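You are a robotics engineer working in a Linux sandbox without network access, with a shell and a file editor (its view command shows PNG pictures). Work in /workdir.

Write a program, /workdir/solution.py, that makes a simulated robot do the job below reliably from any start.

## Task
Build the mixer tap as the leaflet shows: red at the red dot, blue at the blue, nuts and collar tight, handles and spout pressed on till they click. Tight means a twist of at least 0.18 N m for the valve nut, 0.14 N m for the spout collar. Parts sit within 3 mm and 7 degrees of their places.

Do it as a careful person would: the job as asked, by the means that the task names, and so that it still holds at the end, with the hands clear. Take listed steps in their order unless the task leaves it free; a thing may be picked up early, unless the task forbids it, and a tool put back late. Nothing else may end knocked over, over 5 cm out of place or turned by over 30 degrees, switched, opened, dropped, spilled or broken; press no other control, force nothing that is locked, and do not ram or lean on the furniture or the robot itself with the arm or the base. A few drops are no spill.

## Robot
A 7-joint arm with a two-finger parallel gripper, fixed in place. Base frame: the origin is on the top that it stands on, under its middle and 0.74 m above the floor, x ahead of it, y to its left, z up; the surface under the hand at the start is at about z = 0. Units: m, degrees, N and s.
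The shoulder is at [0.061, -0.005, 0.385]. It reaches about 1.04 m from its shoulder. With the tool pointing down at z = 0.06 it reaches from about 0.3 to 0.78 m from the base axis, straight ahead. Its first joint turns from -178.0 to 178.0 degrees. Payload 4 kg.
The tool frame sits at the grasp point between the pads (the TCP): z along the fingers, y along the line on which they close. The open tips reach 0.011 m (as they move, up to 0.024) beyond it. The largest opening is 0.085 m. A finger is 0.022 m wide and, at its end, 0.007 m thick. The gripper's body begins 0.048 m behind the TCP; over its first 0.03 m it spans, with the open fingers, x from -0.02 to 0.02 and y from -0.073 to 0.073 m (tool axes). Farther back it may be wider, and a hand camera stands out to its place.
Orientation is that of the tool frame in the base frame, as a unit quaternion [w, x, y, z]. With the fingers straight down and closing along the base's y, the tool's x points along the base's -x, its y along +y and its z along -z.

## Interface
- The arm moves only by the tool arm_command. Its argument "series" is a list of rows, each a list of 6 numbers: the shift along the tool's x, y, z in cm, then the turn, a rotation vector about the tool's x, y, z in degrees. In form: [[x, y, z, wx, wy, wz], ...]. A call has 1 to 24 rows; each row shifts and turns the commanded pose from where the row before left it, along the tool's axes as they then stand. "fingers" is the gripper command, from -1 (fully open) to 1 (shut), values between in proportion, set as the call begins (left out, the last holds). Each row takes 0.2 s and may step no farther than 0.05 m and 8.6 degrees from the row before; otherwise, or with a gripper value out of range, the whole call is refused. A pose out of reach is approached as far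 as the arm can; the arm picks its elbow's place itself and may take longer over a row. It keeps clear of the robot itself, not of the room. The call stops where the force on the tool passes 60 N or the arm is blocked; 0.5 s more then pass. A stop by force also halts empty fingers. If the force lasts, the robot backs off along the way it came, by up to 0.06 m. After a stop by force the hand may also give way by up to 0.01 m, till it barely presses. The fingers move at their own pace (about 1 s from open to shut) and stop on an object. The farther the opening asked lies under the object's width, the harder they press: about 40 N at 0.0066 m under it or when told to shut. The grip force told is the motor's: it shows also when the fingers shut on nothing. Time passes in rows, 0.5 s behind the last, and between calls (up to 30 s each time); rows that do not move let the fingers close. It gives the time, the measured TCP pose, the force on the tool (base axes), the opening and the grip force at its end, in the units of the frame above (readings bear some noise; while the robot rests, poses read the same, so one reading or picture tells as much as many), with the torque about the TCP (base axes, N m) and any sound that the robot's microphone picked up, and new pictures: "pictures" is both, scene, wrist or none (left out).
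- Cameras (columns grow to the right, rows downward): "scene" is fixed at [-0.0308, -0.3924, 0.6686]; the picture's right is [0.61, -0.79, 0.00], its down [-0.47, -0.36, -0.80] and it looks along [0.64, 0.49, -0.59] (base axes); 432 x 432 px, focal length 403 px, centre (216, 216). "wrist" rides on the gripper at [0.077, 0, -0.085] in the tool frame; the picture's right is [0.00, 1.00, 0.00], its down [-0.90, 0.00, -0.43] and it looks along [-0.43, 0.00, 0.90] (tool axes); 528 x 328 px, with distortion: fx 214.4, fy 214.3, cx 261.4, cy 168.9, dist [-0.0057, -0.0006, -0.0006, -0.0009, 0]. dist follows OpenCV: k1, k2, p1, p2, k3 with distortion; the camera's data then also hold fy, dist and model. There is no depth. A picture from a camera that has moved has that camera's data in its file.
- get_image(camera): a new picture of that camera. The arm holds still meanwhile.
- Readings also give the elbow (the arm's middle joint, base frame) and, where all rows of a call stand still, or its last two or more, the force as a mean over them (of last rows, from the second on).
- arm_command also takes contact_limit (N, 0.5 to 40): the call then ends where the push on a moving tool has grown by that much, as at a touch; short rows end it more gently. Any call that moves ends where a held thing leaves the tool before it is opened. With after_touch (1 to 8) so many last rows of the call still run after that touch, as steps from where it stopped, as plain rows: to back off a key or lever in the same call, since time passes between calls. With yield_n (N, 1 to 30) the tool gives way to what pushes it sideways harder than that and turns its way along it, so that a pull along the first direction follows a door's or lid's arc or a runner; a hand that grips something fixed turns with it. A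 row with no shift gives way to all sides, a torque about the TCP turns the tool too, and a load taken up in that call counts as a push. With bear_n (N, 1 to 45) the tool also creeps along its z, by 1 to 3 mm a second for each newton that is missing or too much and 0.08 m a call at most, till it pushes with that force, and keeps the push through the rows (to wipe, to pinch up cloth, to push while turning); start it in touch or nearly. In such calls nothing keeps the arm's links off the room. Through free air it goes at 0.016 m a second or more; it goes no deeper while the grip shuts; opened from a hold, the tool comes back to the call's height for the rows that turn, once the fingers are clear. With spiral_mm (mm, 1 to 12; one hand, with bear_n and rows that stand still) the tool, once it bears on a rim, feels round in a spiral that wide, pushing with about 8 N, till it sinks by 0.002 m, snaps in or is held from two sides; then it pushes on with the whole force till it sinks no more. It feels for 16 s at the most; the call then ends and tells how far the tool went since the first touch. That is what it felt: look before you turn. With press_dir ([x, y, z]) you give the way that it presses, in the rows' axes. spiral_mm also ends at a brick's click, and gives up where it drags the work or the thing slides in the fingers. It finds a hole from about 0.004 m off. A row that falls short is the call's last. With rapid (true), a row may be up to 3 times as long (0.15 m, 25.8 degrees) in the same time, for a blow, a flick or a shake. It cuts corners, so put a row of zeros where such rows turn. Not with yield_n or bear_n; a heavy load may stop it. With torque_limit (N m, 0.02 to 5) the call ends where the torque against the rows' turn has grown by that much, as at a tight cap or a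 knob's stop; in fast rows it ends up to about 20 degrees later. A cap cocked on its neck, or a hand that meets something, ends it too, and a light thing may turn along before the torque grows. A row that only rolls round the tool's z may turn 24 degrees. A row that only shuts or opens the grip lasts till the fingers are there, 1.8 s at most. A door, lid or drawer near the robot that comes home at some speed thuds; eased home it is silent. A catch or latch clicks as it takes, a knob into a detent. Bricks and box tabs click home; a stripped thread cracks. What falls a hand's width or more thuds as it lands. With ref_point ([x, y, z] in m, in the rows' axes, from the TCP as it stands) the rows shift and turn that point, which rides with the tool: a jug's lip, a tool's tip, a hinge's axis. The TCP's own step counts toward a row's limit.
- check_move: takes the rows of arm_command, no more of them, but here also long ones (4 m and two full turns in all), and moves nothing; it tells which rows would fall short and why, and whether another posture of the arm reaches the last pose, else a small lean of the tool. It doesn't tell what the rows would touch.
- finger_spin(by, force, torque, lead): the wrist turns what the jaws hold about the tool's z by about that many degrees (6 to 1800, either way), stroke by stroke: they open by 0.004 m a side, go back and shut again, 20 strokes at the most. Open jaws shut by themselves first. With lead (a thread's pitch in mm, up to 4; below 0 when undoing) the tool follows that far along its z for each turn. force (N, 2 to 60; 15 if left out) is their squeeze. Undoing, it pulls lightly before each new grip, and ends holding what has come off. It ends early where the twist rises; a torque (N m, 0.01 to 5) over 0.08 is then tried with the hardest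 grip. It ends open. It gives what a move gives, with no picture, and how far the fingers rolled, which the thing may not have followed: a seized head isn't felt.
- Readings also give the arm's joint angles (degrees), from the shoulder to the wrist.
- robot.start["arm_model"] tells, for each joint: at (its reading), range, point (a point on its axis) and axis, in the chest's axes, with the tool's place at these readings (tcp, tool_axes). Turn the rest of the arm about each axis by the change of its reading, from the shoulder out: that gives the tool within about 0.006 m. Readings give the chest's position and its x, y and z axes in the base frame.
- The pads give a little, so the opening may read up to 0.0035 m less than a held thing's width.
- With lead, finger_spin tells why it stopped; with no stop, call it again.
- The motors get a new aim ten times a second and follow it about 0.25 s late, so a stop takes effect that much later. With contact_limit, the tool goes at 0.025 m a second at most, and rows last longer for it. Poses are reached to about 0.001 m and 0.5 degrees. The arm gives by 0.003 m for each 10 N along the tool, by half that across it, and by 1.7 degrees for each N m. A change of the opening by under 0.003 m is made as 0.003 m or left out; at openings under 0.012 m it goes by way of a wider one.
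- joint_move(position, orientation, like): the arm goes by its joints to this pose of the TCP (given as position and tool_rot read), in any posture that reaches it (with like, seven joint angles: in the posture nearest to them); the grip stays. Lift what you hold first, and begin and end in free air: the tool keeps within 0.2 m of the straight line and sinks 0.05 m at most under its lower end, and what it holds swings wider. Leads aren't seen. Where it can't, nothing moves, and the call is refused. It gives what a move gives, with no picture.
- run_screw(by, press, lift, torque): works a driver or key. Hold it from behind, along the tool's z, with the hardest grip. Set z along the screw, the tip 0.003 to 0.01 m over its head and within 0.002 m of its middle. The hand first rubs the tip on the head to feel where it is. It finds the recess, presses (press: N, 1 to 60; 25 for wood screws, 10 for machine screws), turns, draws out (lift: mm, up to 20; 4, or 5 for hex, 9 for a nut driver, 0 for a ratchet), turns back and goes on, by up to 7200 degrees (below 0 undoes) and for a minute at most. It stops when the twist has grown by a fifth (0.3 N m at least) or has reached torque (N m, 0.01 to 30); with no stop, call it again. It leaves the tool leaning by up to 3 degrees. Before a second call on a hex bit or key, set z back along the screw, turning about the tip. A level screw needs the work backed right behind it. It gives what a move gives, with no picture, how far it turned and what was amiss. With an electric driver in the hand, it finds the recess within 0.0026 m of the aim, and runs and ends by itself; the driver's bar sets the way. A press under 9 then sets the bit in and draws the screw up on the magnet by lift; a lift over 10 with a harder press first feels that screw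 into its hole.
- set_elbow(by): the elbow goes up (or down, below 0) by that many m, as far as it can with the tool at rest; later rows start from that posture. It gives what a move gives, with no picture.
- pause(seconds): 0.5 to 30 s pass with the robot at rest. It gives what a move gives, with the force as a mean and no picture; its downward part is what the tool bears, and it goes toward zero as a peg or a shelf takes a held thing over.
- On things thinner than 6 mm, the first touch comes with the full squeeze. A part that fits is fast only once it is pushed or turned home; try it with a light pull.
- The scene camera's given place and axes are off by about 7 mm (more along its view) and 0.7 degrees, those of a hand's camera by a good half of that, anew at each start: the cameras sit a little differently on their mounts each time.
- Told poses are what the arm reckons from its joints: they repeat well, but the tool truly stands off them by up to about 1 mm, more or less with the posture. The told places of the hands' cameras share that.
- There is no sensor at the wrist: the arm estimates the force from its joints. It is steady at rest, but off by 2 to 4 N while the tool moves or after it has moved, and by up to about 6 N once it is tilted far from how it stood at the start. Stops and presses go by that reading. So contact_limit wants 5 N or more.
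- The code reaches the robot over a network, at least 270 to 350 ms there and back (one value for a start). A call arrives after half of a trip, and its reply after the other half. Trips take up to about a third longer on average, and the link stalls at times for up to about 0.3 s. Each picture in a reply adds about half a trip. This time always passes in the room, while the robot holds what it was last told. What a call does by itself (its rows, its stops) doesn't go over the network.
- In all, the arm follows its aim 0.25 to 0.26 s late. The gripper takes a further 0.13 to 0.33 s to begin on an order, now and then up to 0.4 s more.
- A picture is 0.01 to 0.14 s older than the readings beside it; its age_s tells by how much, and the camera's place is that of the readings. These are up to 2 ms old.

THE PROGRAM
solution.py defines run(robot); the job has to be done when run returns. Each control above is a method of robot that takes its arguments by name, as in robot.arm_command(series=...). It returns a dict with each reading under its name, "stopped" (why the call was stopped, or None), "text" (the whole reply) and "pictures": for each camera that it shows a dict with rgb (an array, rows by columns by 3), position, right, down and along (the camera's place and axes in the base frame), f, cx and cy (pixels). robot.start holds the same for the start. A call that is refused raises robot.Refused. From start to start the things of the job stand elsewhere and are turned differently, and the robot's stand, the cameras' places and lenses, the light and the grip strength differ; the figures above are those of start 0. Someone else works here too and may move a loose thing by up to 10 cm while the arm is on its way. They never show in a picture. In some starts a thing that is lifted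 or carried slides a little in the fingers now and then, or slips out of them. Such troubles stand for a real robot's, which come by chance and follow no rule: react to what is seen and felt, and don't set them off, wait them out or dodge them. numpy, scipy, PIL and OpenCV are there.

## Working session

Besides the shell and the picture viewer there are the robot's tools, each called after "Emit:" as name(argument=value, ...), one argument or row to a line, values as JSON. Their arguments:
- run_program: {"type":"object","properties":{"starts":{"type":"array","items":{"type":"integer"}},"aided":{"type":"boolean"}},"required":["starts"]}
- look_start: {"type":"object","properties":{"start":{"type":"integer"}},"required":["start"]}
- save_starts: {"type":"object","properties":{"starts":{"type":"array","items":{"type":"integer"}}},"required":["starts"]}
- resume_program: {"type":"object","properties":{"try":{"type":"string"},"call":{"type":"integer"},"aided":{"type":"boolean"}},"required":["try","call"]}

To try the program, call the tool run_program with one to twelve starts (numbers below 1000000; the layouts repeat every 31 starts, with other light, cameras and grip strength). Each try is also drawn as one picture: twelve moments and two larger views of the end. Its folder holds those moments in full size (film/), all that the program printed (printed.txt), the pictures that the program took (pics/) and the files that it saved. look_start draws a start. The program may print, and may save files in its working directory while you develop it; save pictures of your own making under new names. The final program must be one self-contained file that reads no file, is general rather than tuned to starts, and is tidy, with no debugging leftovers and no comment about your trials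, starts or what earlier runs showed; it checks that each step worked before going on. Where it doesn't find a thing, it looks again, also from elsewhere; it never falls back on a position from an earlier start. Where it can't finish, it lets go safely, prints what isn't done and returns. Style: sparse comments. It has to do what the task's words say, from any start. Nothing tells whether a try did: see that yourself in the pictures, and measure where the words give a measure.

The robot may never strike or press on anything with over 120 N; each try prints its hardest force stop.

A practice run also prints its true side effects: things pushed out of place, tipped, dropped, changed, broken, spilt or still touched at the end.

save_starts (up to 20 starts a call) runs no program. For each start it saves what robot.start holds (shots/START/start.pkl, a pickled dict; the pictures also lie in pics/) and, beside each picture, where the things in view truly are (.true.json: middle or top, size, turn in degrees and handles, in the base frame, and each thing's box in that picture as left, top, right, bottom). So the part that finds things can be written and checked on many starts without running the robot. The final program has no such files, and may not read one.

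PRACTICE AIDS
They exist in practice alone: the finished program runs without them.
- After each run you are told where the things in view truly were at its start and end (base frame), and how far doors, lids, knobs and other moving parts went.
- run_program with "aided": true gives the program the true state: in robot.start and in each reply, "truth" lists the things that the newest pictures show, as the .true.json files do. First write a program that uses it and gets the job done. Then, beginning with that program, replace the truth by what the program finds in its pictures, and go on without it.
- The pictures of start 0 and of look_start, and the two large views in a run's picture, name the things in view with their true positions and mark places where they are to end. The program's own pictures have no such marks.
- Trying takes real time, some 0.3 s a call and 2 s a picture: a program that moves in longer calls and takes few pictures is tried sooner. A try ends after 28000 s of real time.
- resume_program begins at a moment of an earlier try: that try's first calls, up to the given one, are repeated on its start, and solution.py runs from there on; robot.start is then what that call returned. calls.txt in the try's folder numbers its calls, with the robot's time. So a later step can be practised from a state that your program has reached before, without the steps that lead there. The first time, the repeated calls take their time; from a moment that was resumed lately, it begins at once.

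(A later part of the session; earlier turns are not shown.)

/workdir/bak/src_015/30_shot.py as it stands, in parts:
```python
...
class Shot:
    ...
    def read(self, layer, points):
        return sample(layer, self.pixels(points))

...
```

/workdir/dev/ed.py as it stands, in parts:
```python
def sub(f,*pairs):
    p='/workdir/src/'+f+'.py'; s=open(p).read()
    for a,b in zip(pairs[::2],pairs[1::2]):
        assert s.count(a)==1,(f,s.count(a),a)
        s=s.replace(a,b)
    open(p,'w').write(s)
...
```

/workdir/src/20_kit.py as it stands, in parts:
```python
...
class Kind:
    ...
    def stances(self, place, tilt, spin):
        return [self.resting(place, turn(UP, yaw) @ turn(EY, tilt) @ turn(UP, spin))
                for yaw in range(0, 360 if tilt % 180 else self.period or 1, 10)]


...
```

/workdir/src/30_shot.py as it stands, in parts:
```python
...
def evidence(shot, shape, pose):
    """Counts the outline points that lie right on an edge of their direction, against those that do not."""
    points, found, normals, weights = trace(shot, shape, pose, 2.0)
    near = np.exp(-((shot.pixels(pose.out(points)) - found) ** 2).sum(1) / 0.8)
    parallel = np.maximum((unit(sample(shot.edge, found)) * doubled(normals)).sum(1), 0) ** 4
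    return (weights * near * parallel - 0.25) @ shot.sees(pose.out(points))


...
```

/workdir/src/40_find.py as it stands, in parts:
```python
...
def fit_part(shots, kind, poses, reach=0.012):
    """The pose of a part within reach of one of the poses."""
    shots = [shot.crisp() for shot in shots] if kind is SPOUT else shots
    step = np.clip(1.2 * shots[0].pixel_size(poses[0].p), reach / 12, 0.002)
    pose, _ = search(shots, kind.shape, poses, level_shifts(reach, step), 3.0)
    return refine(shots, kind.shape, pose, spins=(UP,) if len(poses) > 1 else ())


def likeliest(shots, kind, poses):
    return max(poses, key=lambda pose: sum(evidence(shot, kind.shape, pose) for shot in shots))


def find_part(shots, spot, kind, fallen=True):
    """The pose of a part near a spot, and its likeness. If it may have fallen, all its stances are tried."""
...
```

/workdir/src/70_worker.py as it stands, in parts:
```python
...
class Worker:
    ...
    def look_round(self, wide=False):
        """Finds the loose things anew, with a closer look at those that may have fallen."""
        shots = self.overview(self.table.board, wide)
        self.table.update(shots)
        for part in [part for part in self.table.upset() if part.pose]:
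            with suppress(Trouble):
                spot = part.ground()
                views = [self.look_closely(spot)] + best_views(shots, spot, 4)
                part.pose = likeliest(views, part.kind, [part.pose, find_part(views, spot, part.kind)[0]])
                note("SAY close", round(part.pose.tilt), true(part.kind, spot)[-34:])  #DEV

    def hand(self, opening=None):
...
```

```bash
cd /workdir && cat src/40_find.py src/60_table.py
```

```text
# ---------------------------------------------------------------- finding things

def peaks(values, size, count):
    """Indices of the highest local maxima."""
    places = np.argwhere((values == ndimage.maximum_filter(values, size)) & (values > 0))
    return places[np.argsort(-values[tuple(places.T)])[:count]]


def board_guesses(shot, count=3):
    """Poses at which a board-sized patch of wood lies on the table."""
    cell = 0.008
    xs, ys = span(-0.3, 0.9, cell), span(-0.84, 0.84, cell)
    ground = lattice(xs, ys, [BOARD_TOP]).reshape(len(xs), len(ys), 3)
    wood = shot.colour("wood", shot.pixels(ground)) * shot.sees(ground)
    window = lattice(*[np.arange(-20, 21) * cell] * 2, [0])
    yaws, scores = np.arange(0, 180, 7.5), []
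    for yaw in yaws:
        beyond = (np.abs(window @ turn(UP, yaw))[:, :2] - BOARD_HALF).max(1).reshape(41, 41)
        inside, around = (beyond < 0) & (beyond > -0.02), (beyond > 0.004) & (beyond < 0.03)
        scores.append(cv2.filter2D(wood, -1, inside / inside.sum() - around / around.sum()))
    best, which = np.max(scores, axis=0), np.argmax(scores, axis=0)
    return [standing((xs[i], ys[j]), 0, yaws[which[i, j]]) for i, j in peaks(best - 0.15, 9, count)]


def find_board(shot):
    """The likeliest pose of the board in one picture, and its score."""
    best = (None, 0.0)
    for guess in board_guesses(shot):
        poses = [guess.turned(UP, flip + a) for flip in (0, 180) for a in span(-7.5, 7.5, 1.5)]
        pose, _ = search([shot], BOARD, poses, level_shifts(0.014, 0.002), 4.0)
        for flip in (0, 180):
            fitted = refine([shot], BOARD, pose.turned(UP, flip), (EX, EY, UP), (UP,))
            score = match([shot], BOARD, fitted)
            if score > best[1]:
                best = (fitted, score)
    return best


def calibrate(shots, board, mount):
    """Fits the hand camera's mount and the board's pose to pictures of the board."""
    fits = []
    for shot in shots:
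        pose, _ = search([shot], BOARD, [board.turned(UP, a) for a in (-1.5, 0, 1.5)], level_shifts(0.026, 0.002), 4.0)
        pose = refine([shot], BOARD, pose, (EX, EY, UP), (UP,))
        if match([shot], BOARD, pose) > 0.4:
            fits.append((shot, pose))
    if len(fits) < 4:
        raise Trouble("the board does not show in the hand camera")
    loose = np.array([0.005] * 3 + [0.01] * 3 + [0.01])

    def settle(x):
        for shot, _ in fits:
            shot.remount(x[:7] * loose)
        return standing(x[7:9] / 1000, 0, x[9])

    x = np.r_[mount / loose, 1000 * board.p[:2], board.yaw]
    for _ in range(3):
        pairs = [(shot, trace(shot, BOARD, pose, 2.0)) for shot, pose in fits]

        def residuals(x):
            pose = settle(x)
            return np.concatenate([misfit(shot, pose, p) for shot, p in pairs] + [0.3 * x[:7]])
        x = least_squares(residuals, x, loss="soft_l1", f_scale=0.3, max_nfev=30).x
        fits = [(shot, settle(x)) for shot, _ in fits]
    return x[:7] * loose, settle(x)


def best_views(shots, point, count=5):
    """The pictures that show a point from nearest by."""
    return sorted((s for s in shots if s.sees(point)), key=lambda s: np.linalg.norm(s.eye.p - point))[:count]


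def share(shots, colour, points):
    """How much of what shows at the points is of that colour."""
    amount = sum((s.colour(colour, s.pixels(points)) * s.sees(points)).sum() for s in shots)
    return amount / max(sum(s.sees(points).sum() for s in shots), 1)


def find_leaflet(shots, board):
    behind = board @ standing((0, 0.25))
    views = best_views(shots, behind.p, 6)
    shifts = lattice(span(-0.2, 0.2, 0.05), span(-0.12, 0.15, 0.003), [0]) @ board.R.T
    poses = [behind.turned(UP, a) for a in span(-15, 15, 1)]
    pose, _ = search(views, Shape(lines=LEAFLET.lines[:1]), poses, shifts, 8.0)
    shifts = lattice(span(-0.2, 0.2, 0.003), span(-0.18, 0.03, 0.003), [0]) @ pose.R.T
    pose = refine(views, LEAFLET, search(views, LEAFLET, [pose], shifts, 16.0)[0], spins=(UP,))
    return pose, match(views, LEAFLET, pose)


def table_map(shots, board, measure, height):
    """The mean of measure(shot, pixels) over the table round the board, with the cells' places."""
    xs, ys = span(-0.56, 0.56, 0.003), span(-0.4, 0.4, 0.003)
    cells = board.out(lattice(xs, ys, [height])).reshape(len(xs), len(ys), 3)
    total, weight = 0.0, 1e-6
    for shot in shots:
        pixels = shot.pixels(cells)
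        nearness = sample(shot.open, pixels) / np.linalg.norm(cells - shot.eye.p, axis=2) ** 6
        total, weight = total + nearness * measure(shot, pixels), weight + nearness
    return total / weight, cells


def in_block(block, yaw):
    return standing(block.p, BLOCK_PLATE, yaw)


def fit_spout(shots, block):
    """The spout's pose in its block, and its score."""
    views = best_views(shots, block.p + 0.12 * UP, 6)
    if not views:
        return block, 0.0
    pose, _ = search(views, NECK, [in_block(block, a) for a in range(0, 360, 4)], level_shifts(0.002, 0.002), 4.0)
    pose = refine(views, NECK, pose, spins=(UP,))
    return pose, match(views, NECK, pose)


def find_block(shots, board, bare_table):
    wood, cells = table_map(shots, board, lambda shot, pixels: shot.colour("wood", pixels), BLOCK_PLATE)
    wood = ndimage.gaussian_filter(wood * bare_table(cells), 5)
    best = (None, 0.0)
    for i, j in peaks(wood - 0.25, 15, 6):
        views = best_views(shots, cells[i, j], 4)
        poses = [standing(cells[i, j], 0, a) for a in range(0, 90, 6)]
        pose = refine(views, BLOCK, search(views, BLOCK, poses, level_shifts(0.02, 0.0025), 4.0)[0], spins=(UP,))
        best = max(best, (pose, match(views, BLOCK, pose)), key=lambda found: found[1])
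    return best


def likeness(shots, kind, pose):
    """Edge score of a part at a pose, lessened where its colour is missing."""
    skin = pose.out(kind.skin)
    fit = min(1, share(shots, kind.colour, skin) / kind.coloured)
    if kind.colour in ("pale", "black"):
        fit *= np.clip(1.3 - 2 * sum(share(shots, colour, skin) for colour in ("red", "blue", "brass")), 0, 1)
    return fit * match(shots, kind.shape, pose)


def fit_part(shots, kind, poses, reach=0.012):
    """The pose of a part within reach of one of the poses."""
    shots = [shot.crisp() for shot in shots] if kind is SPOUT else shots
    step = np.clip(1.2 * shots[0].pixel_size(poses[0].p), reach / 12, 0.002)
    pose, _ = search(shots, kind.shape, poses, level_shifts(reach, step), 3.0)
    return refine(shots, kind.shape, pose, spins=(UP,) if len(poses) > 1 else ())


def likeliest(shots, kind, poses):
    return max(poses, key=lambda pose: sum(evidence(shot, kind.shape, pose) for shot in shots))


def find_part(shots, spot, kind, fallen=True):
    """The pose of a part near a spot, and its likeness. If it may have fallen, all its stances are tried."""
    poses, reach = [fit_part(shots, kind, kind.stances(spot, 0, 0))], 0.01 + kind.height / 4
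    if fallen:
        for stances in (kind.stances(spot, *fall) for fall in kind.falls):
            poses += [fit_part(shots, kind, stances[i:i + 9], reach) for i in range(0, len(stances), 9)]
    pose = likeliest(shots, kind, poses) if fallen else poses[0]
    return pose, likeness(shots, kind, pose)


def find_lying_spout(shots, board, bare_table):
    busy, cells = table_map(shots, board, lambda shot, pixels: sample(shot.busy, pixels), 0.009)
    busy = busy * bare_table(cells)
    ridges = ndimage.gaussian_filter(busy, 1.5) - ndimage.gaussian_filter(busy, 5)
    guesses = []
    for pose in (pose for fall in SPOUT.falls for pose in SPOUT.stances(0 * UP, *fall)):
        stencil = np.histogram2d(*(pose.out(SPOUT.skin) @ board.R).T[:2], span(-0.1515, 0.1515, 0.003))[0] > 0
        scores = cv2.filter2D(ridges, -1, stencil / stencil.sum(), borderType=cv2.BORDER_CONSTANT)
        guesses.append((pose.shifted(cells.reshape(-1, 3)[scores.argmax()] * (1, 1, 0)), scores.max()))
    pose, _ = max(guesses, key=lambda guess: guess[1])
    views = best_views(shots, SPOUT.middle(pose), 4) or shots
    pose = fit_part(views, SPOUT, [pose.turned(UP, a, SPOUT.middle(pose)) for a in span(-10, 10, 2)])
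    return pose, likeness(views, SPOUT, pose)


def roundness(shot, pixels):
    """High where edges of all directions lie close together, as round a small thing."""
    def spread(layer):
        return cv2.GaussianBlur(layer, (0, 0), 5)
    mixed = spread(shot.busy ** 2) - np.linalg.norm(spread(shot.edge * shot.busy[..., None]), axis=2)
    return sample(np.log(np.maximum(mixed / 0.01, 1)), pixels)


def likely_spots(shots, board, bare_table, count):
    values, cells = table_map(shots, board, roundness, 0.012)
    values = ndimage.gaussian_filter(np.exp(values) * bare_table(cells), 2)
    return [cells[i, j] * (1, 1, 0) for i, j in peaks(values - 5, 9, count)]


# ---------------------------------------------------------------- what is where

def cuboid(low, high, step):
    """Points on the faces of a box."""
    points = lattice(*[span(a, b, step) for a, b in zip(low, high)])
    return points[(np.isclose(points, low) | np.isclose(points, high)).any(1)]


STAND_POINTS = np.vstack([cuboid((-0.117, -0.132, 0.05), (0.122, 0.242, 0.112), 0.015),
                          Shape(rods=[(0.11, 0, 0.05), (0.04, (-0.065, 0.185, 0.1), (-0.065, 0.185, 0.8)),
                                      (0.065, (0.06, 0, 0.1), (0.06, 0, 0.45))]).skin(0.02)])
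BOARD_POINTS = np.vstack([cuboid((-0.124, -0.0445, 0), (0.124, 0.0445, BOARD_TOP), 0.007),
                          cuboid((-0.143, -0.01, 0), (0.143, 0.01, 0.005), 0.007),
                          cuboid((-SOCKET_PITCH, -0.011, 0.03), (SOCKET_PITCH, 0.011, 0.05), 0.007)]
                         + [Shape(rods=[(0.022, BOARD_TOP, 0.06), (0.015, 0.06, RIM)]).skin() + x * EX
                            for x in SOCKET_RADII])
BLOCK_POINTS = np.r_[BLOCK.skin(), cuboid((-0.035, -0.035, 0), (0.035, 0.035, BLOCK_PLATE), 0.006)]
BOARD_SPOTS = np.r_[lattice(span(-0.11, 0.11, 0.02), [-0.031, 0.031], [BOARD_TOP]),
                    lattice([-0.11, 0.11], [-0.01, 0.01], [BOARD_TOP])]
LEAFLET_POINTS = np.vstack([lattice(span(-0.212, 0.212, 0.012), span(0, 1, 0.035)) @ [EX, (0, 0.135, 0.266)],
                            lattice([-0.212, 0.212], span(0, 1, 0.04)) @ [EX, (0, -0.056, 0.266)] + 0.195 * EY,
                            lattice(span(-0.8, 0.8, 0.03), [0.22], span(0, 0.5, 0.03))])


@dataclass(eq=False)
class Part:
    """tried lists the places where the hand has gone for it in vain."""
    kind: Kind
    pose: Pose = None
    touched: bool = False
    fitted: bool = False
    tried: tuple = ()

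    def may_have_fallen(self):
        return self.touched or len(self.tried) > 1

    def credit(self, pose):
        return 0.8 ** sum(np.linalg.norm(pose.p - place) < 0.02 for place in self.tried)

    def points(self):
        return self.pose.out(self.kind.skin)

    def ground(self):
        """The place under its middle, on what bears it."""
        return np.r_[self.kind.middle(self.pose)[:2], self.points()[:, 2].min()]

    def stands(self):
        return self.pose is not None and self.pose.tilt < 5


class Table:
    """Where the things are. A part whose pose is None has to be looked for."""

    def __init__(self, board):
        self.board, self.leaflet, self.block = board, None, None
        self.spout = Part(SPOUT)
        self.parts = [Part(kind) for kind in SMALL_PARTS] + [self.spout]

    def loose(self, kind):
        return [part for part in self.parts if part.kind is kind and part.pose and not part.fitted]

    def missing(self):
        return [part for part in self.parts if not part.pose and part is not self.spout]

    def upset(self):
        return [part for part in self.parts if part.may_have_fallen() and not part.fitted and part is not self.spout]

    def points(self, without=None):
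        """Points on everything that the hand must keep clear of."""
        groups = [STAND_POINTS, self.board.out(BOARD_POINTS)]
        groups += [part.points() for part in self.parts if part.pose and part is not without]
        if self.leaflet:
            groups.append(self.leaflet.out(LEAFLET_POINTS))
        if self.block:
            groups.append(self.block.out(BLOCK_POINTS))
        return np.vstack(groups)

    def bare(self, cells, margin=0.01):
        """Which places nothing known stands on."""
        def within(pose, half_x, half_y):
            return (np.abs(pose.into(cells)[..., :2]) < (half_x, half_y)).all(-1)
        taken = within(self.board, 0.126, 0.047) | within(self.board, 0.143, 0.012)
        taken |= np.hypot(cells[..., 0], cells[..., 1]) < 0.11
        if self.leaflet:
            taken |= within(self.leaflet @ standing((0, 0.2)), 0.215, 0.205)
        if self.block:
            taken |= within(self.block, 0.037, 0.037)
        for part in self.parts:
            if part.pose:
                away = np.linalg.norm((cells - part.kind.middle(part.pose))[..., :2], axis=-1)
                taken |= away < max(part.kind.width / 2, 0.01) + margin
        return ~taken

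    def update(self, shots):
        """Finds the leaflet, the spout and all loose parts anew."""
        leaflet, score = find_leaflet(shots, self.board)
        note("leaflet", leaflet.p, score)  #DEV
        self.leaflet = leaflet if score > 0.35 else self.leaflet
        loose = [part for part in self.parts if not part.fitted]
        before = {part: part.pose.p for part in loose if part.pose and not (part.touched or part.tried)}
        self.block = None
        for part in loose:
            part.pose = None
        block, score = find_block(shots, self.board, self.bare)
        note("block", block and block.p, score)  #DEV
        self.block = block if score > 0.2 else None
        if self.block and self.spout in loose:
            spout, score = fit_spout(shots, block)
            note("spout", spout.p, spout.yaw, score)  #DEV
            self.spout.pose = spout if score > 0.2 else None
        if not self.spout.pose:
            spout, score = find_lying_spout(shots, self.board, self.bare)
            note("lying spout", spout.p, spout.R[:, 2], spout.R[:, 0], score)  #DEV
            self.spout.pose = spout if score > 0.25 else None
        for fallen in (False, False, True):
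            if self.missing():
                self.assign(shots, likely_spots(shots, self.board, self.bare, len(self.missing()) + 8), fallen, before)
        for part in self.upset():
            if not part.pose or part.credit(part.pose) < 1:
                self.search_board(shots, part)

    def assign(self, shots, spots, fallen, before):
        """Shares out the spots among the missing parts, in favour of those that were there before."""
        missing, fits = self.missing(), []
        cases = [(part.kind, fallen or part.may_have_fallen()) for part in missing]
        for spot in spots:
            views = best_views(shots, spot, 4)
            if len(views) > 1:
                fits.append({case: find_part(views, spot, *case) for case in set(cases)})
        scores, credits = np.zeros((2, len(fits), len(missing)))
        for row, col in np.ndindex(scores.shape):
            pose, score = fits[row][cases[col]]
            scores[row, col] = score * (1.5 if np.linalg.norm(pose.p - before.get(missing[col], np.inf)) < 0.005 else 1)
            credits[row, col] = missing[col].credit(pose)
        for row, col in sorted(zip(*linear_sum_assignment(-scores * credits)), key=lambda cell: -scores[cell]):
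            part, (pose, _) = missing[col], fits[row][cases[col]]
            note("found", part.kind.name, pose.p, round(pose.yaw), round(pose.tilt), round(_, 2))  #DEV
            least = 0.26 if part.kind.colour in HANDLES or part.may_have_fallen() else 0.33
            if scores[row, col] > least and self.bare(part.kind.middle(pose), 0.002):
                part.pose = pose

    def search_board(self, shots, part):
        """Looks for a part on the board, beside the tap, and takes it to be there if it shows better than elsewhere."""
        best = 0.33
        if part.pose:
            views = best_views(shots, part.ground(), 4) or shots
            best = max(best, likeness(views, part.kind, part.pose) * part.credit(part.pose))
        for spot in self.board.out(BOARD_SPOTS):
            pose, score = find_part(best_views(shots, spot, 4), spot, part.kind)
            x, y, _ = np.abs(self.board.into(pose.out(part.kind.skin))).T
            if score * part.credit(pose) > best and np.hypot(np.maximum(x - SOCKET_PITCH, 0), y).min() > 0.005:
                note("on board", part.kind.name, self.board.into(pose.p), round(pose.yaw), round(pose.tilt), round(score, 2))  #DEV
                part.pose, best = pose, score * part.credit(pose)
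```

```bash
cd /workdir && cat src/80_job.py src/20_kit.py
```

```text
# ---------------------------------------------------------------- the job

PITCH, THREAD_TURNS, SPARE_TWIST = 0.0015, 2.8, 0.2


@dataclass
class Step:
    """A part goes into the socket at a place. Heights of its foot: above entry it is clear of the socket,
    under inside it has found its way in, at rest it is let go, and at home it ends."""
    kind: Kind
    place: Pose
    entry: float
    inside: float
    rest: float
    home: float
    twist: float = 0.0
    click: bool = False


def leaflet_steps(board, red_x):
    red, middle, blue = (board @ standing((x, 0), 0, -90) for x in (red_x, 0, -red_x))
    sides = {"red": red, "blue": blue}.items()
    return ([Step(SEAL, place, 0.072, 0.0675, 0.0655, 0.04) for _, place in sides]
            + [Step(CARTRIDGES[colour], place, 0.072, 0.06, 0.054, 0.054) for colour, place in sides]
            + [Step(NUT, place, 0.108, 0.0702, 0.068, 0.064, twist=0.18) for _, place in sides]
            + [Step(BUSH, middle, 0.072, 0.065, 0.061, 0.047)]
            + [Step(COLLAR, middle, 0.075, 0.0704, 0.068, 0.064, twist=0.14)]
            + [Step(SHROUD, place, 0.108, 0.066, 0.06, 0.06) for _, place in sides]
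            + [Step(HANDLES[colour], place, 0.108, 0.098, 0.091, 0.09, click=True) for colour, place in sides]
            + [Step(SPOUT, middle, 0.1, 0.0705, 0.047, 0.047, click=True)])


def likeliest_opening(touches):
    """Where an opening lies, from the places at which a part has landed on its bevelled rim."""
    spots, touches = level_shifts(0.008, 0.0002), np.array(touches)
    off = np.linalg.norm((spots[:, None] - touches)[..., :2], axis=2)
    level = touches[:, 2] - np.minimum(off, 0.0027)
    uneven = np.log1p(((level - np.median(level, axis=1, keepdims=True)) / 0.0005) ** 2).sum(1)
    tried = 3 * np.exp(-(off / 0.001) ** 2).sum(1)
    far = 2 * np.log1p(((spots[:, :2] / (0.0013, 0.0008)) ** 2).sum(1))
    return spots[np.argmin(uneven + tried + far)]


def fit_at_home(shots, step):
    """The height and turn in which a part shows on its socket, and its score."""
    shape = {SPOUT: NECK, SHROUD: SHROUD_RIM}.get(step.kind, step.kind.shape)
    poses = [step.place.at_height(step.home).turned(UP, a) for a in (span(-20, 20, 1) if step.kind.period else [0])]
    pose, _ = search(shots, shape, poses, np.outer(span(-0.002, 0.012, 0.0005), UP))
    pose = refine(shots, shape, pose, (UP,), (UP,) if step.kind.period else ())
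    return pose, match(shots, shape, pose)


def fit_unlatched_spout(shot, step):
    """The pose of the spout before its click, between an upright and a sagging fit, and its score."""
    shots, home = [shot, shot.crisp()], step.place.at_height(step.home)
    poses = [home @ Pose(R=turn(UP, yaw) @ turn(EY, 3) @ turn(EX, lean))
             for yaw, lean in lattice(span(-20, 20, 1), span(-1.5, 1.5, 0.5))]
    sagging = refine(shots, NECK, search(shots, NECK, poses, np.zeros((1, 3)))[0], (UP,), (UP, EX, EY))
    upright, score = fit_at_home([shot], step)
    return mean_pose([sagging, upright]), max(score, match([shot], NECK, sagging))


def shows_seal(shots, mouth):
    """Whether a socket's rim is clear and a seal hides the chrome that glints at its bottom."""
    _, clear = search(shots, Shape([(r, 0) for r in SOCKET_RADII[SOCKET_PITCH]]), [mouth], level_shifts(0.001, 0.0005))
    inside = mouth.p + level_shifts(0.005, 0.001)
    glint = np.mean([sample(shot.busy, shot.pixels(inside)) for shot in shots])
    note("seal check %.2f %.2f" % (clear, glint), true(SEAL, mouth.p))  #DEV
    return clear > 0.55 and glint < 0.5


class Fitter(Worker):
    """Carries out the leaflet's steps."""

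    def read_steps(self):
        for _ in range(3):
            with suppress(Trouble):
                shots = self.get_bearings()
                left, right = (share(shots, "red", dot) - share(shots, "blue", dot)
                               for dot in self.table.board.out(DOTS))
                return leaflet_steps(self.table.board, -SOCKET_PITCH if left > right else SOCKET_PITCH)
        raise Trouble("the tap's board was not found")

    def points_round(self, step):
        return apart_from(self.table.points(self.held), step.place.p)

    def choose(self, kind):
        if not self.table.loose(kind):
            raise Trouble("no %s is to be seen" % kind.name)
        return min(self.table.loose(kind), key=lambda part: np.linalg.norm(part.pose.p - self.table.board.p))

    def hover(self, step, period):
        """Carries the held part over the socket, turned by any multiple of period."""
        tools = [step.place.at_height(step.rest).turned(UP, a) @ self.in_hand.inverse() for a in range(0, 360, period)]
        options = [(min(strain(drawn_back(tool)), 10), tool) for tool in tools]
        tool = self.plan(options, step.kind.opening, self.points_round(step), slants=[0])[-1]
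        tool = tool.shifted((step.entry + 0.008 - step.rest) * UP)
        self.travel(tool)
        self.arm.settle(tool, 0.001)

    def put_away(self):
        """Stands the spout in its block; anything else, or a spout that will not go there, goes on the table."""
        if self.held.kind is SPOUT and self.table.block:
            with suppress(Trouble):
                step = Step(SPOUT, self.table.block, BLOCK_TOP + 0.02, BLOCK_TOP - 0.015, 0, 0)
                self.hover(step, 10)
                self.lower(step)
                self.leave_spout()
        if self.held:
            self.set_down()

    def bring(self, step):
        """Ends with the part held over its socket; one that is held askew is put down and taken anew."""
        kind, doubts = step.kind, 0
        for _ in range(8):
            part = self.choose(kind)
            if kind is not SPOUT:
                self.make_room(step.place.p, TURN_ROOM if step.twist else GRIP_ROOM)
                self.make_room(part.pose.p, GRIP_ROOM)
            try:
                self.take(part)
            except Blocked:
                self.get_at(part)
                self.look_round()
                continue
            if part.stands() and (kind is SPOUT or self.in_hand.tilt > 168):
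                self.hover(step, kind.period or 10)
                if doubts == 2 or self.holds_true():
                    return
                doubts += 1
            self.put_away()
        raise Trouble("the %s cannot be taken upright" % kind.name)

    def lower(self, step):
        """Lowers the held part to its rest; where it lands on a rim, it is lifted and tried a little aside."""
        arm, socket = self.arm, standing(step.place.p, 0, self.arm.tool.yaw)
        drops_in = step.rest - step.home > 0.01
        over, touches = arm.aim.shifted(-0.003 * UP), []
        for _ in range(16):
            target = socket.out(likeliest_opening(touches)) if touches else socket.p
            over = over.shifted((target - self.held_pose().p) * (1, 1, 0))
            arm.move([arm.aim.at_height(over.p[2] + 0.005), over.shifted(0.005 * UP), over])
            touched = arm.feel((step.rest - (0 if drops_in else 0.006) - self.held_pose().p[2]) * UP)
            touches.append(socket.into(self.held_pose().p))
            note("lowered", round((touches[-1][2] - step.rest) * 1e3, 1), touches[-1][:2] * 1e3, "aimed", socket.into(target)[:2] * 1e3, touched)  #DEV
            if touches[-1][2] < step.inside:
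                if (touched or drops_in) and self.feels(step.kind):
                    return
                break
            over = over.at_height(arm.tool.p[2] + 0.003)
        raise Trouble("the %s does not find its seat" % step.kind.name)

    def free_rolls(self, step, tool, hand):
        """The widest range of rolls through which the hand can turn at a socket."""
        rolls, points = span(-100, 100, 5), self.points_round(step)
        for gap in (0.012, 0.008, 0.005, 0.002):
            free = [hand.clearance([tool.turned(UP, roll)], points, gap) >= gap for roll in rolls]
            runs = [rolls[run] for run in ndimage.find_objects(ndimage.label(free)[0])]
            widest = max(runs, key=len, default=[])
            if len(widest) > 9:
                return widest[0], widest[-1]
        raise Trouble("no room to turn the " + step.kind.name)

    def strokes(self, step, sense, turns):
        """Grips a nut anew for each stroke; gives the roll at which the stroke has to end, and the turns so far."""
        arm, kind, axis, opening = self.arm, step.kind, step.place.p, step.kind.width + 0.011
        tool = hanging(axis, step.rest + 0.001 + tip_reach(kind.width), heading(axis - SHOULDER))
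        first, last = self.free_rolls(step, tool, Hand(opening))[::sense]
        start, turned = tool.turned(UP, first), 0
        while turned < turns:
            if arm.opening < opening - 0.003:
                arm.grip(opening)
            arm.raise_elbow(60)
            if not min(first, last) - 4 < arm.polar()[3] < max(first, last) + 4:
                self.travel(start)
            arm.aim = arm.tool
            back = [tool.turned(UP, roll) for roll in span(arm.polar()[3], first, 22)]
            arm.move(line(arm.aim, back[0]) + back[1:])
            arm.settle(start, 0.0008)
            arm.grip(0)
            if not self.feels(kind):
                raise Trouble("the %s is not on its thread" % kind.name)
            yield last, turned
            turned += max(abs(first - arm.polar()[3]), 30) / 360

    def screw(self, step):
        """Runs a nut down stroke by stroke. As the readings are noisy, it has to hold the twist several times."""
        arm, proofs = self.arm, []
        for last, turned in self.strokes(step, -1, 8):
            angle, before = last + 15 - arm.polar()[3], arm.twist()
            stop = arm.send(arm.rolled(angle, 12, PITCH * angle / 360 * UP), torque_limit=0.28)
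            note("stroke", round(last + 15 - angle - arm.polar()[3]), bool(stop), arm.twist())  #DEV
            if turned + abs(angle) / 360 > THREAD_TURNS and (stop or proofs or arm.twist() - before > 0.15):
                proofs.append(self.held_twist(step.kind))
                spare = np.mean(proofs) - step.twist
                if spare < 0:
                    proofs = []
                elif turned > THREAD_TURNS and len(proofs) >= (2 if spare > SPARE_TWIST else 4):
                    return
        raise Trouble("the %s does not come tight" % step.kind.name)

    def held_twist(self, kind):
        """Turns on in small steps, then makes the same steps with open fingers, and compares the twists."""
        arm, start, twists = self.arm, self.arm.aim, []
        steps = arm.rolled(-15, 3, 0 * UP)
        for pose in steps:
            arm.move([pose])
            twists.append(arm.twist())
        arm.grip(kind.width + 0.011)
        arm.move([start])
        for pose in steps:
            arm.move([pose])
            twists.append(-arm.twist())
        note("twist %.2f" % (sum(twists) / len(steps)), twists)  #DEV
        return sum(twists) / len(steps)

    def unscrew(self, step):
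        """Turns a nut back until a light pull lifts it."""
        arm = self.arm
        for last, _ in self.strokes(step, 1, 5):
            angle = last - arm.polar()[3]
            arm.move(arm.rolled(angle, 12, PITCH * angle / 360 * UP))
            if not arm.feel(0.006 * UP, 8):
                return
        raise Trouble("the %s does not come off" % step.kind.name)

    def true_up(self, step, clicks):
        """Lets go of the seated spout to see how it is turned, and corrects that before a click locks it."""
        arm = self.arm
        for _ in range(3):
            grip = arm.tool
            arm.grip(SPOUT.opening)
            arm.move(line(arm.aim, arm.aim.shifted(0.07 * UP), 0.022))
            pose, score = fit_unlatched_spout(self.look(), step)
            arm.aim, error = arm.tool, wrap(step.place.yaw - pose.yaw)
            note("SAY yaw %.1f %.2f" % (error, score), true(SPOUT, pose.p)[-40:-20])  #DEV
            arm.move(line(arm.aim, grip, 0.022))
            arm.settle(grip, 0.0008)
            arm.grip(SPOUT.width - SPOUT.squeeze)
            if score < 0.18 or arm.clicks > clicks:
                return
            arm.move([arm.aim.turned(UP, a, step.place.p) for a in span(0, error, 4)])
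            if abs(error) < 1.5:
                return

    def press(self, kind, clicks):
        """Pushes harder and harder until one more click has been heard."""
        for force in (20, 32, 45, 45):
            self.arm.bear(force)
            if self.arm.clicks > clicks:
                note("click at", force)  #DEV
                return
        raise Trouble("the %s did not click" % kind.name)

    def press_cap(self, step, clicks):
        arm = self.arm
        tool = hanging(step.place.p, step.inside + step.kind.height + tip_reach(0) + 0.002, arm.tool.yaw)
        arm.move(line(arm.aim, tool))
        arm.grip(0)
        arm.settle(tool, 0.0006)
        arm.feel(-0.015 * UP)
        self.press(step.kind, clicks)

    def shows_home(self, step, shots):
        if step.kind is SEAL:
            return shows_seal(shots, step.place.at_height(RIM))
        pose, score = fit_at_home(shots, step)
        note("check", step.kind.name, "dz %.1f" % (1e3 * (pose.p[2] - step.home)), "%.2f/%.1f" % (score, pose.gap(step.place)[1]), true(step.kind, pose.p))  #DEV
        return pose.p[2] < step.home + 0.005 and pose.gap(step.place)[1] < 6 and score > (0.15 if step.click else 0.26)

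    def check(self, step):
        """Looks at the fitted part, and again from other sides if that leaves a doubt."""
        arm, shots = self.arm, []
        above = max(step.entry, step.home + step.kind.height) + 0.04
        arm.move(line(arm.aim, arm.aim.at_height(above), 0.022))
        side = -np.sign(arm.polar()[3]) or 1
        for tool in [hanging(arm.aim.p, above + 0.01, arm.aim.yaw + side * a) for a in (0, 90, 45)]:
            if shots:
                if self.hand().clearance([tool], self.table.points(), 0.01) < 0.01:
                    continue
                self.travel(tool)
            shots.append(self.look())
            if (step.kind is not SPOUT or len(shots) > 1) and self.shows_home(step, shots):
                return
        raise Trouble("the %s does not sit right" % step.kind.name)

    def take_back(self, step, part, tool):
        """Takes a part that does not sit right off the tap again, if it is there."""
        arm, kind = self.arm, step.kind
        self.travel(tool.shifted(0.04 * UP), kind.opening)
        arm.feel(-0.038 * UP, 8)
        arm.grip(kind.width - kind.squeeze)
        if self.feels(kind):
            if step.twist:
                self.unscrew(step)
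            if arm.feel(0.03 * UP, 40):
                raise Trouble("the %s does not come off" % kind.name)
            self.held = part
        part.fitted = False

    def lost_at(self, step):
        """Whether the held part has slipped out right over its socket."""
        return (self.held and self.held.kind is step.kind is not SPOUT and not self.holds()
                and np.hypot(*(self.held_pose().p - step.place.p)[:2]) < 0.01)

    def fit(self, step):
        clicks = self.arm.clicks
        try:
            self.bring(step)
            self.lower(step)
        except Trouble:
            if not self.lost_at(step):
                raise
            note("SAY lost at socket")  #DEV
        part, tool = self.held, self.arm.tool.shifted(step.place.at_height(step.rest).p - self.held_pose().p)
        if step.kind is SPOUT:
            self.true_up(step, clicks)
            self.press(SPOUT, clicks)
        self.let_go()
        part.fitted, part.pose = True, step.place.at_height(step.home)
        try:
            if step.twist:
                self.screw(step)
            elif step.click and step.kind is not SPOUT:
                self.press_cap(step, clicks)
            self.check(step)
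        except Trouble:
            note("TROUBLE after release", sys.exc_info()[1])  #DEV
            self.take_back(step, part, tool)
            raise

    def empty_hand(self):
        if self.held and self.holds():
            self.put_away()
        self.held = None

    def complete(self, step, tries=12):
        """Fits a part; whenever something goes wrong, it frees the hand, looks round and begins anew."""
        fitted, wide = sum(part.fitted for part in self.table.parts), False
        for attempt in range(tries):
            try:
                if attempt:
                    self.empty_hand()
                    wide = not wide and all(len(part.tried) > 2 for part in self.table.loose(step.kind))
                    self.look_round(wide)
                self.fit(step)
                return
            except Trouble as trouble:
                note("TROUBLE", trouble); self.look(); self.robot.get_image(camera="scene")  #DEV
                if attempt == tries - 1 or fitted != sum(part.fitted for part in self.table.parts):
                    raise
                print("Trying the %s again: %s." % (step.kind.name, trouble))

    def withdraw(self):
        """Lets go of what is held, where it is borne, and takes the hand up out of the way."""
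        arm = self.arm
        with suppress(Exception):
            self.empty_hand()
        with suppress(Trouble):
            if self.held:
                arm.feel(-0.25 * UP)
            if arm.reading["grasp_force"] > 2:
                arm.grip(arm.opening + 0.014)
            arm.move(line(arm.aim, arm.aim.at_height(max(arm.aim.p[2], OVERVIEW))))


def run(robot):
    fitter, steps = Fitter(robot), leaflet_steps(Pose(), SOCKET_PITCH)
    try:
        steps = fitter.read_steps()
        while steps:
            note("STEP", steps[0].kind.name, 0)  #DEV
            fitter.complete(steps[0])
            steps.pop(0)
        print("The tap is built.")
    except Exception as trouble:
        isinstance(trouble, Trouble) or note(_tb.format_exc())  #DEV
        print("Stopped: %s. Not done: %s." % (trouble, ", ".join(step.kind.name for step in steps)))
    fitter.withdraw()
# ---------------------------------------------------------------- the kit

@dataclass(frozen=True, eq=False)
class Kind:
    """A sort of part. Its frame is at its foot. Standing, it is gripped with the finger tips at the
    height tips; lying, at its waist. falls lists the (tilt, spin) in which it can lie after a drop,
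    and coloured is the least share of it that shows its colour."""
    name: str
    colour: str
    shape: Shape
    height: float
    width: float
    tips: float
    waist: float
    falls: tuple = ((90, 0), (180, 0))
    coloured: float = 0.3
    squeeze: float = 0.012
    play: float = 0.014
    period: int = 0
    grip_yaws: tuple = tuple(range(0, 360, 10))

    @property
    def opening(self):
        return self.width + self.play

    @cached_property
    def skin(self):
        return np.r_[self.shape.skin(), [self.height * UP]]

    def middle(self, pose):
        return pose.out(self.height / 2 * UP)

    def resting(self, place, R):
        """The pose in which it rests at the level of a place, with its middle over it."""
        return Pose(place - self.middle(Pose(R=R)), R).at_height(place[2] - (self.skin @ R[2]).min())

    def stances(self, place, tilt, spin):
        return [self.resting(place, turn(UP, yaw) @ turn(EY, tilt) @ turn(UP, spin))
                for yaw in range(0, 360 if tilt % 180 else self.period or 1, 10)]


def ring(radius, height, hole, bore):
    return Shape([(radius, 0.0005), (radius, height), (hole, height), (bore, 0)], [(radius, 0, height)], mouth=bore)


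def cartridge(colour):
    shape = Shape([(0.0098, 0.0005), (0.0098, 0.019), (0.0039, 0.053)], [(0.0098, 0, 0.019), (0.0039, 0.019, 0.053)])
    return Kind(colour + " cartridge", colour, shape, 0.054, 0.008, 0.034, 0.042, ((90, 0),), coloured=0.2)


def handle(colour):
    arms = [(0.0055, turn(UP, a) @ [0.012, 0, 0.0178], turn(UP, a) @ [0.0255, 0, 0.0178]) for a in range(0, 360, 90)]
    shape = Shape([(0.0123, 0.0005), (0.0072, 0.0277), (0.0045, 0)], [(0.0123, 0, 0.0245)] + arms)
    return Kind(colour + " handle", colour, shape, 0.028, 0.038, 0.008, 0.018, ((88, 45), (40, 45), (180, 45)),
                period=90, grip_yaws=(45, 135, 225, 315))


def swan_neck(start):
    arch = [(0.046 - 0.046 * np.cos(a), 0, 0.11 + 0.046 * np.sin(a)) for a in np.linspace(0, np.pi, 11)]
    bends, outlet = [(0, 0, start)] + arch + [(0.092, 0, 0.106)], (0.092, 0, 0.09)
    return Shape([(0.008, start), (0.0105, bends[-1]), (0.0105, outlet)],
                 [(0.008, a, b) for a, b in zip(bends, bends[1:])] + [(0.0105, bends[-1], outlet)])


SEAL = Kind("seal", "black", ring(0.0098, 0.0138, 0.0037, 0.0037), 0.014, 0.019, 0.007, 0.012, ((90, 0),),
            coloured=0.55)
NUT = Kind("nut", "brass", ring(0.0174, 0.0138, 0.0062, 0.0143), 0.014, 0.035, 0.003, 0.012)
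BUSH = Kind("bush", "pale", ring(0.0111, 0.0265, 0.0086, 0.0086), 0.027, 0.0222, 0.014, 0.022, ((90, 0),),
            squeeze=0.004)
COLLAR = Kind("collar", "pale", ring(0.019, 0.0137, 0.009, 0.0155), 0.014, 0.0385, 0.003, 0.012)
# Chrome mirrors the table, so the shroud's hole is its surest edge and counts four times.
SHROUD = Kind("shroud", "pale", Shape([(0.0222, 0.0005), (0.0197, 0.0257), (0.0195, 0)] + 4 * [(0.0049, 0.027)],
                                      [(0.0222, 0, 0.02)], mouth=0.019), 0.027, 0.044, 0.008, 0.016)
SHROUD_RIM = Shape([(0.0222, 0.0215)])
CARTRIDGES = {colour: cartridge(colour) for colour in ("red", "blue")}
HANDLE_SPAN = 0.054
HANDLES = {colour: handle(colour) for colour in ("red", "blue")}
SPOUT = Kind("spout", "pale", swan_neck(0), 0.164, 0.016, 0.098, 0.07, ((90, 91.5), (90, -91.5)),
             play=0.026, period=360, grip_yaws=(0, 180))
SMALL_PARTS = [SEAL, SEAL, NUT, NUT, SHROUD, SHROUD, BUSH, COLLAR, *CARTRIDGES.values(), *HANDLES.values()]

BLOCK_PLATE, BLOCK_TOP = 0.006, 0.047
BLOCK = Shape([(0.0215, BLOCK_TOP), (0.0215, BLOCK_PLATE)], [(0.0215, 0, BLOCK_TOP)],
              rectangle(0.035, 0.035, BLOCK_PLATE))
NECK = swan_neck(0.042)

# The board's frame: x along it, the coloured dots towards -y.
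BOARD_HALF, BOARD_TOP, SOCKET_PITCH, RIM = (0.124, 0.0445), 0.014, 0.075, 0.0711
DOTS = np.array([(-SOCKET_PITCH, -0.0366, BOARD_TOP), (SOCKET_PITCH, -0.0366, BOARD_TOP)])
SOCKET_RADII = {-SOCKET_PITCH: (0.01405, 0.0106), 0.0: (0.0151, 0.012), SOCKET_PITCH: (0.01405, 0.0106)}
BOARD = Shape([(0.0059, dot) for dot in DOTS] + [(r, (x, 0, RIM)) for x, radii in SOCKET_RADII.items() for r in radii],
              [(radii[0], (x, 0, BOARD_TOP), (x, 0, RIM)) for x, radii in SOCKET_RADII.items()],
              rectangle(*BOARD_HALF, BOARD_TOP), bare=True)

# The leaflet's frame: x along its lower edge, leaning back towards +y.
LEAFLET_CORNERS = [(-0.21, 0, 0.002), (0.21, 0, 0.002), (0.21, 0.139, 0.264), (-0.21, 0.139, 0.264)]
LEAFLET = Shape(lines=loop(LEAFLET_CORNERS))
```

```bash
cd /workdir && cat tmp/g3.py; echo ------; cat tmp/cup.py; echo -----; cat tmp/cup2.py; ls -la /tmp/cups.pkl tmp/*.pkl
```

```text
exec(open('/workdir/dev/lib.py').read())
import os,shutil
os.makedirs('tmp/l113',exist_ok=True)
if not os.path.exists('tmp/l113/log.pkl'):
    src=[f for f in ('tmp/log113.pkl','runs/054_start113/log.pkl') if os.path.exists(f)][0]; os.symlink(os.path.abspath(src),'tmp/l113/log.pkl')
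mount,board,out=pickle.load(open('tmp/r113.pkl','rb')); board=Pose(*board)
n,p,t,w,tr=[x for x in pictures('tmp/l113') if x[0]>out[-1][-1][0]][0]; close=Shot(p,mount,t,w); print(n,t.p)
for o in out[5:]:
    shots=[Shot(dict(p,rgb=cv2.imdecode(p['rgb'],1)),mount,Pose(*t),w) for n,p,t,w,tr in o]
    spot=np.array([0.449,-0.32,0]); far,_=find_part(best_views(shots,spot,4),spot,SHROUD)
    spot=Part(SHROUD,far).ground(); views=[close]+best_views(shots,spot,4)
    pose=likeliest(views,SHROUD,[far,find_part(views,spot,SHROUD)[0]])
    true=refine(views,SHROUD.shape,SHROUD.stances(np.array([0.445,-0.32,0]),180,0)[0])
    print(o[0][0],far.tilt,spot,'->',pose.p,pose.tilt,np.round([evidence(v,SHROUD.shape,pose) for v in views]),'true',np.round([evidence(v,SHROUD.shape,true) for v in views]))
------
exec(open('/workdir/dev/lib.py').read())
import os,collections
K={'valve nut':NUT,'spout collar':COLLAR,'valve shroud':SHROUD}
data=[]
for r in sorted(glob.glob('/workdir/runs/0[2-5]*'))+['/workdir/tmp/l113']:
    if not os.path.exists(r+'/log.pkl'): continue
    try: mount,board=bearings(r if 'runs' in r else '/workdir/runs/054_start113')
    except Exception: continue
    cnt=collections.Counter()
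    try: P=pictures(r)
    except Exception: continue
    for n,p,t,w,tr in P:
        if not 0.085<t.p[2]<0.135 or not tr: continue
        for x in tr:
            if x['name'] in K and x['tilt'] in (0,180) and x['foot_top_z'][0]<0.002 and np.hypot(*(t.p-x['centre'])[:2])<0.07:
                key=(x['name'],x['tilt'])
                if x['tilt']==0 and cnt[key]>=1 and abs(t.p[2]-0.12)>0.002: continue
                cnt[key]+=1
                data.append((os.path.basename(r),n,x['name'],x['tilt'],x['centre'],mount,dict(p,rgb=cv2.imencode('.png',p['rgb'])[1]),(t.p,t.R),w))
for run,n,kind,mount,spot,T,V in pickle.load(open('tmp/closedata.pkl','rb')):
    if T and T['name'] in K and T['tilt']==180 and not any(d[0]==run and d[1]==n for d in data):
        p,t,w=V[0]; data.append((run,n,T['name'],180,T['centre'],mount,dict(p,rgb=cv2.imencode('.png',p['rgb'])[1]),t,w))
for c,mount,spot,V in pickle.load(open('tmp/nut50022.pkl','rb')): data.append(('50022',c,'valve nut',180,spot,mount,*V[0]))
pickle.dump(data,open('/tmp/cups.pkl','wb')); print(collections.Counter((d[2],d[3]) for d in data))
-----
exec(open('/workdir/dev/lib.py').read())
import collections
K={'valve nut':(NUT,.0062),'spout collar':(COLLAR,.009),'valve shroud':(SHROUD,.0049)}
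F=collections.defaultdict(list); ims=[]
for run,n,name,tilt,c,mount,p,t,w in pickle.load(open('/tmp/cups.pkl','rb')):
    kind,hole=K[name]; s=Shot(dict(p,rgb=cv2.imdecode(p['rgb'],1)),mount,Pose(*t),w); spot=np.array(c)*(1,1,0)
    if not s.sees(spot+kind.height*UP+level_shifts(0.012,0.012)).all(): continue
    up,down=[fit_part([s],kind,kind.stances(spot,a,0),0.003) for a in (0,180)]
    def light(pose): return np.median((sample(s.rgb,s.pixels(pose.out(kind.height*UP+level_shifts(hole/2.5,hole/5))))/s.grey).min(1))
    F[name,tilt].append((evidence(s,kind.shape,down)-evidence(s,kind.shape,up),light(up),light(down)))
    if tilt: ims.append(draw(s,[],spot+0.01*UP,36,1.8,'%.0f %.2f %.2f'%F[name,tilt][-1]))
for k in sorted(F):
    a=np.array(F[k]); print(k,len(a))
    for j,nm in enumerate(('ev down-up','light up','light down')): print('   ',nm,np.round(np.percentile(a[:,j],[0,5,50,95,100]),2))
save('a',grid(ims[-33:],11))
-rw-r--r-- 1 agent agent  57618157 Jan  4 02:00 /tmp/cups.pkl
-rw-r--r-- 1 agent agent     68523 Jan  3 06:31 tmp/all.pkl
-rw-r--r-- 1 agent agent  30203287 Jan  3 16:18 tmp/blk.pkl
-rw-r--r-- 1 agent agent      2199 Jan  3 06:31 tmp/boards.pkl
-rw-r--r-- 1 agent agent      1951 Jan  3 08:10 tmp/boards2.pkl
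-rw-r--r-- 1 agent agent      2662 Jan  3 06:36 tmp/c.pkl
-rw-r--r-- 1 agent agent 168574633 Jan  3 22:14 tmp/closedata.pkl
-rw-r--r-- 1 agent agent  41677789 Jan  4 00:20 tmp/log113.pkl
-rw-r--r-- 1 agent agent  45678719 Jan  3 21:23 tmp/log91.pkl
-rw-r--r-- 1 agent agent   4584849 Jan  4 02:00 tmp/nut50022.pkl
-rw-r--r-- 1 agent agent  19580112 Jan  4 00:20 tmp/r113.pkl
-rw-r--r-- 1 agent agent  37465967 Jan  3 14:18 tmp/shr.pkl
-rw-r--r-- 1 agent agent      3457 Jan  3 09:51 tmp/spots.pkl
-rw-r--r-- 1 agent agent 107070875 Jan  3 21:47 tmp/yawdata.pkl
-rw-r--r-- 1 agent agent 122741910 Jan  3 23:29 tmp/yawdata2.pkl
```

```bash
cd /workdir && cat dev/ed.py && cat > tmp/e.py <<'EOF'
exec(open('/workdir/dev/ed.py').read())
sub('40_find.py', '''def find_lying_spout(''', '''def which_way_up(shot, kind, pose):
    """From afar, a cup on its head looks much like one that stands; a close picture alone tells them apart."""
    if pose.tilt > 5 or (180, 0) not in kind.falls:
        return pose
    upright, upturned = (fit_part([shot], kind, kind.stances(pose.p, tilt, 0), 0.003) for tilt in (0, 180))
    return upturned if evidence(shot, kind.shape, upturned) + 2 > evidence(shot, kind.shape, upright) else pose


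def find_lying_spout(''')
sub('70_worker.py', '''                part.pose = likeliest(views, part.kind, [part.pose, find_part(views, spot, part.kind)[0]])
''', '''                pose = likeliest(views, part.kind, [part.pose, find_part(views, spot, part.kind)[0]])
                part.pose = which_way_up(views[0], part.kind, pose)
''')
EOF
python tmp/e.py; diff -r src bak/src_055; cat dev/build.py; sed -n 1,60p dev/lib.py
```

```text
def sub(f,*pairs):
    p='/workdir/src/'+f+'.py'; s=open(p).read()
    for a,b in zip(pairs[::2],pairs[1::2]):
        assert s.count(a)==1,(f,s.count(a),a)
        s=s.replace(a,b)
    open(p,'w').write(s)
def put(f,start,text):
    """Replaces the def/class that begins with start."""
    p='/workdir/src/'+f+'.py'; L=open(p).read().splitlines(True)
    i=[k for k,l in enumerate(L) if l.lstrip().startswith(start)]; assert len(i)==1,(f,start,i); i=i[0]
    ind=len(L[i])-len(L[i].lstrip()); j=i+1
    while j<len(L) and (not L[j].strip() or len(L[j])-len(L[j].lstrip())>ind): j+=1
    if text:
        while not L[j-1].strip(): j-=1
    open(p,'w').write(''.join(L[:i])+text.lstrip('\n')+''.join(L[j:]))
"""build.py [final | extra files...]: lines ending in '#DEV' are left out of the final build."""
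import glob,sys
s=''.join(open(f).read() for f in sorted(glob.glob('/workdir/src/*.py')))
if sys.argv[1:]==['final']:
    s=''.join(l for l in s.splitlines(True) if not l.rstrip().endswith('#DEV')).rstrip()+'\n'
else:
    for f in sys.argv[1:]: s+='\n'+open(f).read()
    s+=open('/workdir/dev/devlog.py').read()
compile(s,'solution.py','exec')
open('/workdir/solution.py','w').write(s); print(len(s.splitlines()),'lines')
import glob,sys,pickle,json,time
for _f in sorted(glob.glob('/workdir/src/*.py')): exec(compile(open(_f).read(),_f,'exec'))
np.set_printoptions(precision=4,suppress=True,linewidth=200)
def save(n,im): cv2.imwrite('/workdir/tmp/'+n+'.png',np.ascontiguousarray(im[...,::-1]) if im.ndim==3 else im)
def grid(ims,n):
    ims=list(ims)
    while len(ims)%n: ims.append(ims[0]*0)
    return np.vstack([np.hstack(ims[i:i+n]) for i in range(0,len(ims),n)])
def toolpose(p,q): return Pose(p,Rotation.from_quat([q[1],q[2],q[3],q[0]]).as_matrix())
def draw(shot,items,centre=None,half=40,k=4,text=''):
    im=shot.picture['rgb']
    if centre is None: o=np.zeros(2);size=(int(im.shape[1]*k),int(im.shape[0]*k))
    else: o=np.rint(shot.pixels(centre))-half;size=(int(2*half*k),)*2
    out=cv2.warpAffine(im,np.array([[k,0,-o[0]*k],[0,k,-o[1]*k]],float),size,flags=cv2.INTER_CUBIC)
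    for shape,pose in items:
        P,T=shape.outline(pose.into(shot.eye.p),max(1.5,5/k)*shot.pixel_size(pose.p)); P=pose.out(P)
        for (u,v),s in zip((shot.pixels(P)-o)*k,shot.sees(P)):
            if s: cv2.circle(out,(int(round(u*4)),int(round(v*4))),2,(0,255,0),-1,cv2.LINE_AA,2)
    cv2.putText(out,text,(2,12),0,0.42,(255,255,0))
    return out
def note(*a): print(*a)
def records(run):
    out=[]
    with open(run+'/log.pkl','rb') as f:
        while True:
            try: out.append(pickle.load(f))
            except EOFError: return out
def pictures(run,cam='wrist'):
    """[(call number, picture, tool, opening, truth)]"""
    out=[]
    for n,name,kw,d in records(run):
        if 'position' in d and name!='check_move': tool,w=toolpose(d['position'],d['tool_rot']),d['width']
        if cam in d['pictures']:
            p=d['pictures'][cam]
            if 'rgb' in p: im=cv2.imdecode(p['rgb'],1)
            else:
                f=[f for f in glob.glob(f'{run}/pics/*_{cam}.json') if np.allclose(json.load(open(f))['position'],p['position'],atol=1e-4)]
                if not f: continue
                im=np.ascontiguousarray(cv2.imread(f[0][:-4]+'png')[...,::-1])
            out.append((n,dict(p,rgb=im),tool,w,d.get('truth')))
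    return out
import re
def bearings(run):
    l=[l for l in open(run+'/notes.txt') if l.startswith('mount')][-1]
    v=[float(x) for x in re.findall(r'-?\d+\.\d*(?:e-?\d+)?',l)]
    return np.array(v[:7])/1e3,standing(v[7:9],0,v[10])
def rounds(run):
    """Lists of overview shots: [(first call, shots, truth)]"""
    run='/workdir/runs/'+run; mount,board=bearings(run); out=[]; cur=[]
    for n,p,t,w,tr in pictures(run)+[(0,0,Pose(),0,0)]:
        if abs(t.p[2]-0.31)<0.004 and w>0.08: cur.append((n,p,t,w,tr))
        else: cur=[]
        if len(cur)==12: out.append(cur); cur=[]
    return mount,board,outTraceback (most recent call last):
  File "/workdir/tmp/e.py", line 2, in <module>
    sub('40_find.py', '''def find_lying_spout(''', '''def which_way_up(shot, kind, pose):
    ~~~^^^^^^^^^^^^^^^^^^^^^^^^^^^^^^^^^^^^^^^^^^^^^^^^^^^^^^^^^^^^^^^^^^^^^^^^^^^^^^^^^^
        """From afar, a cup on its head looks much like one that stands; a close picture alone tells them apart."""
        ^^^^^^^^^^^^^^^^^^^^^^^^^^^^^^^^^^^^^^^^^^^^^^^^^^^^^^^^^^^^^^^^^^^^^^^^^^^^^^^^^^^^^^^^^^^^^^^^^^^^^^^^^^^
    ...<5 lines>...
    
    
    def find_lying_spout(''')
    ^^^^^^^^^^^^^^^^^^^^^^^^^
  File "<string>", line 2, in sub
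FileNotFoundError: [Errno 2] No such file or directory: '/workdir/src/40_find.py.py'
```

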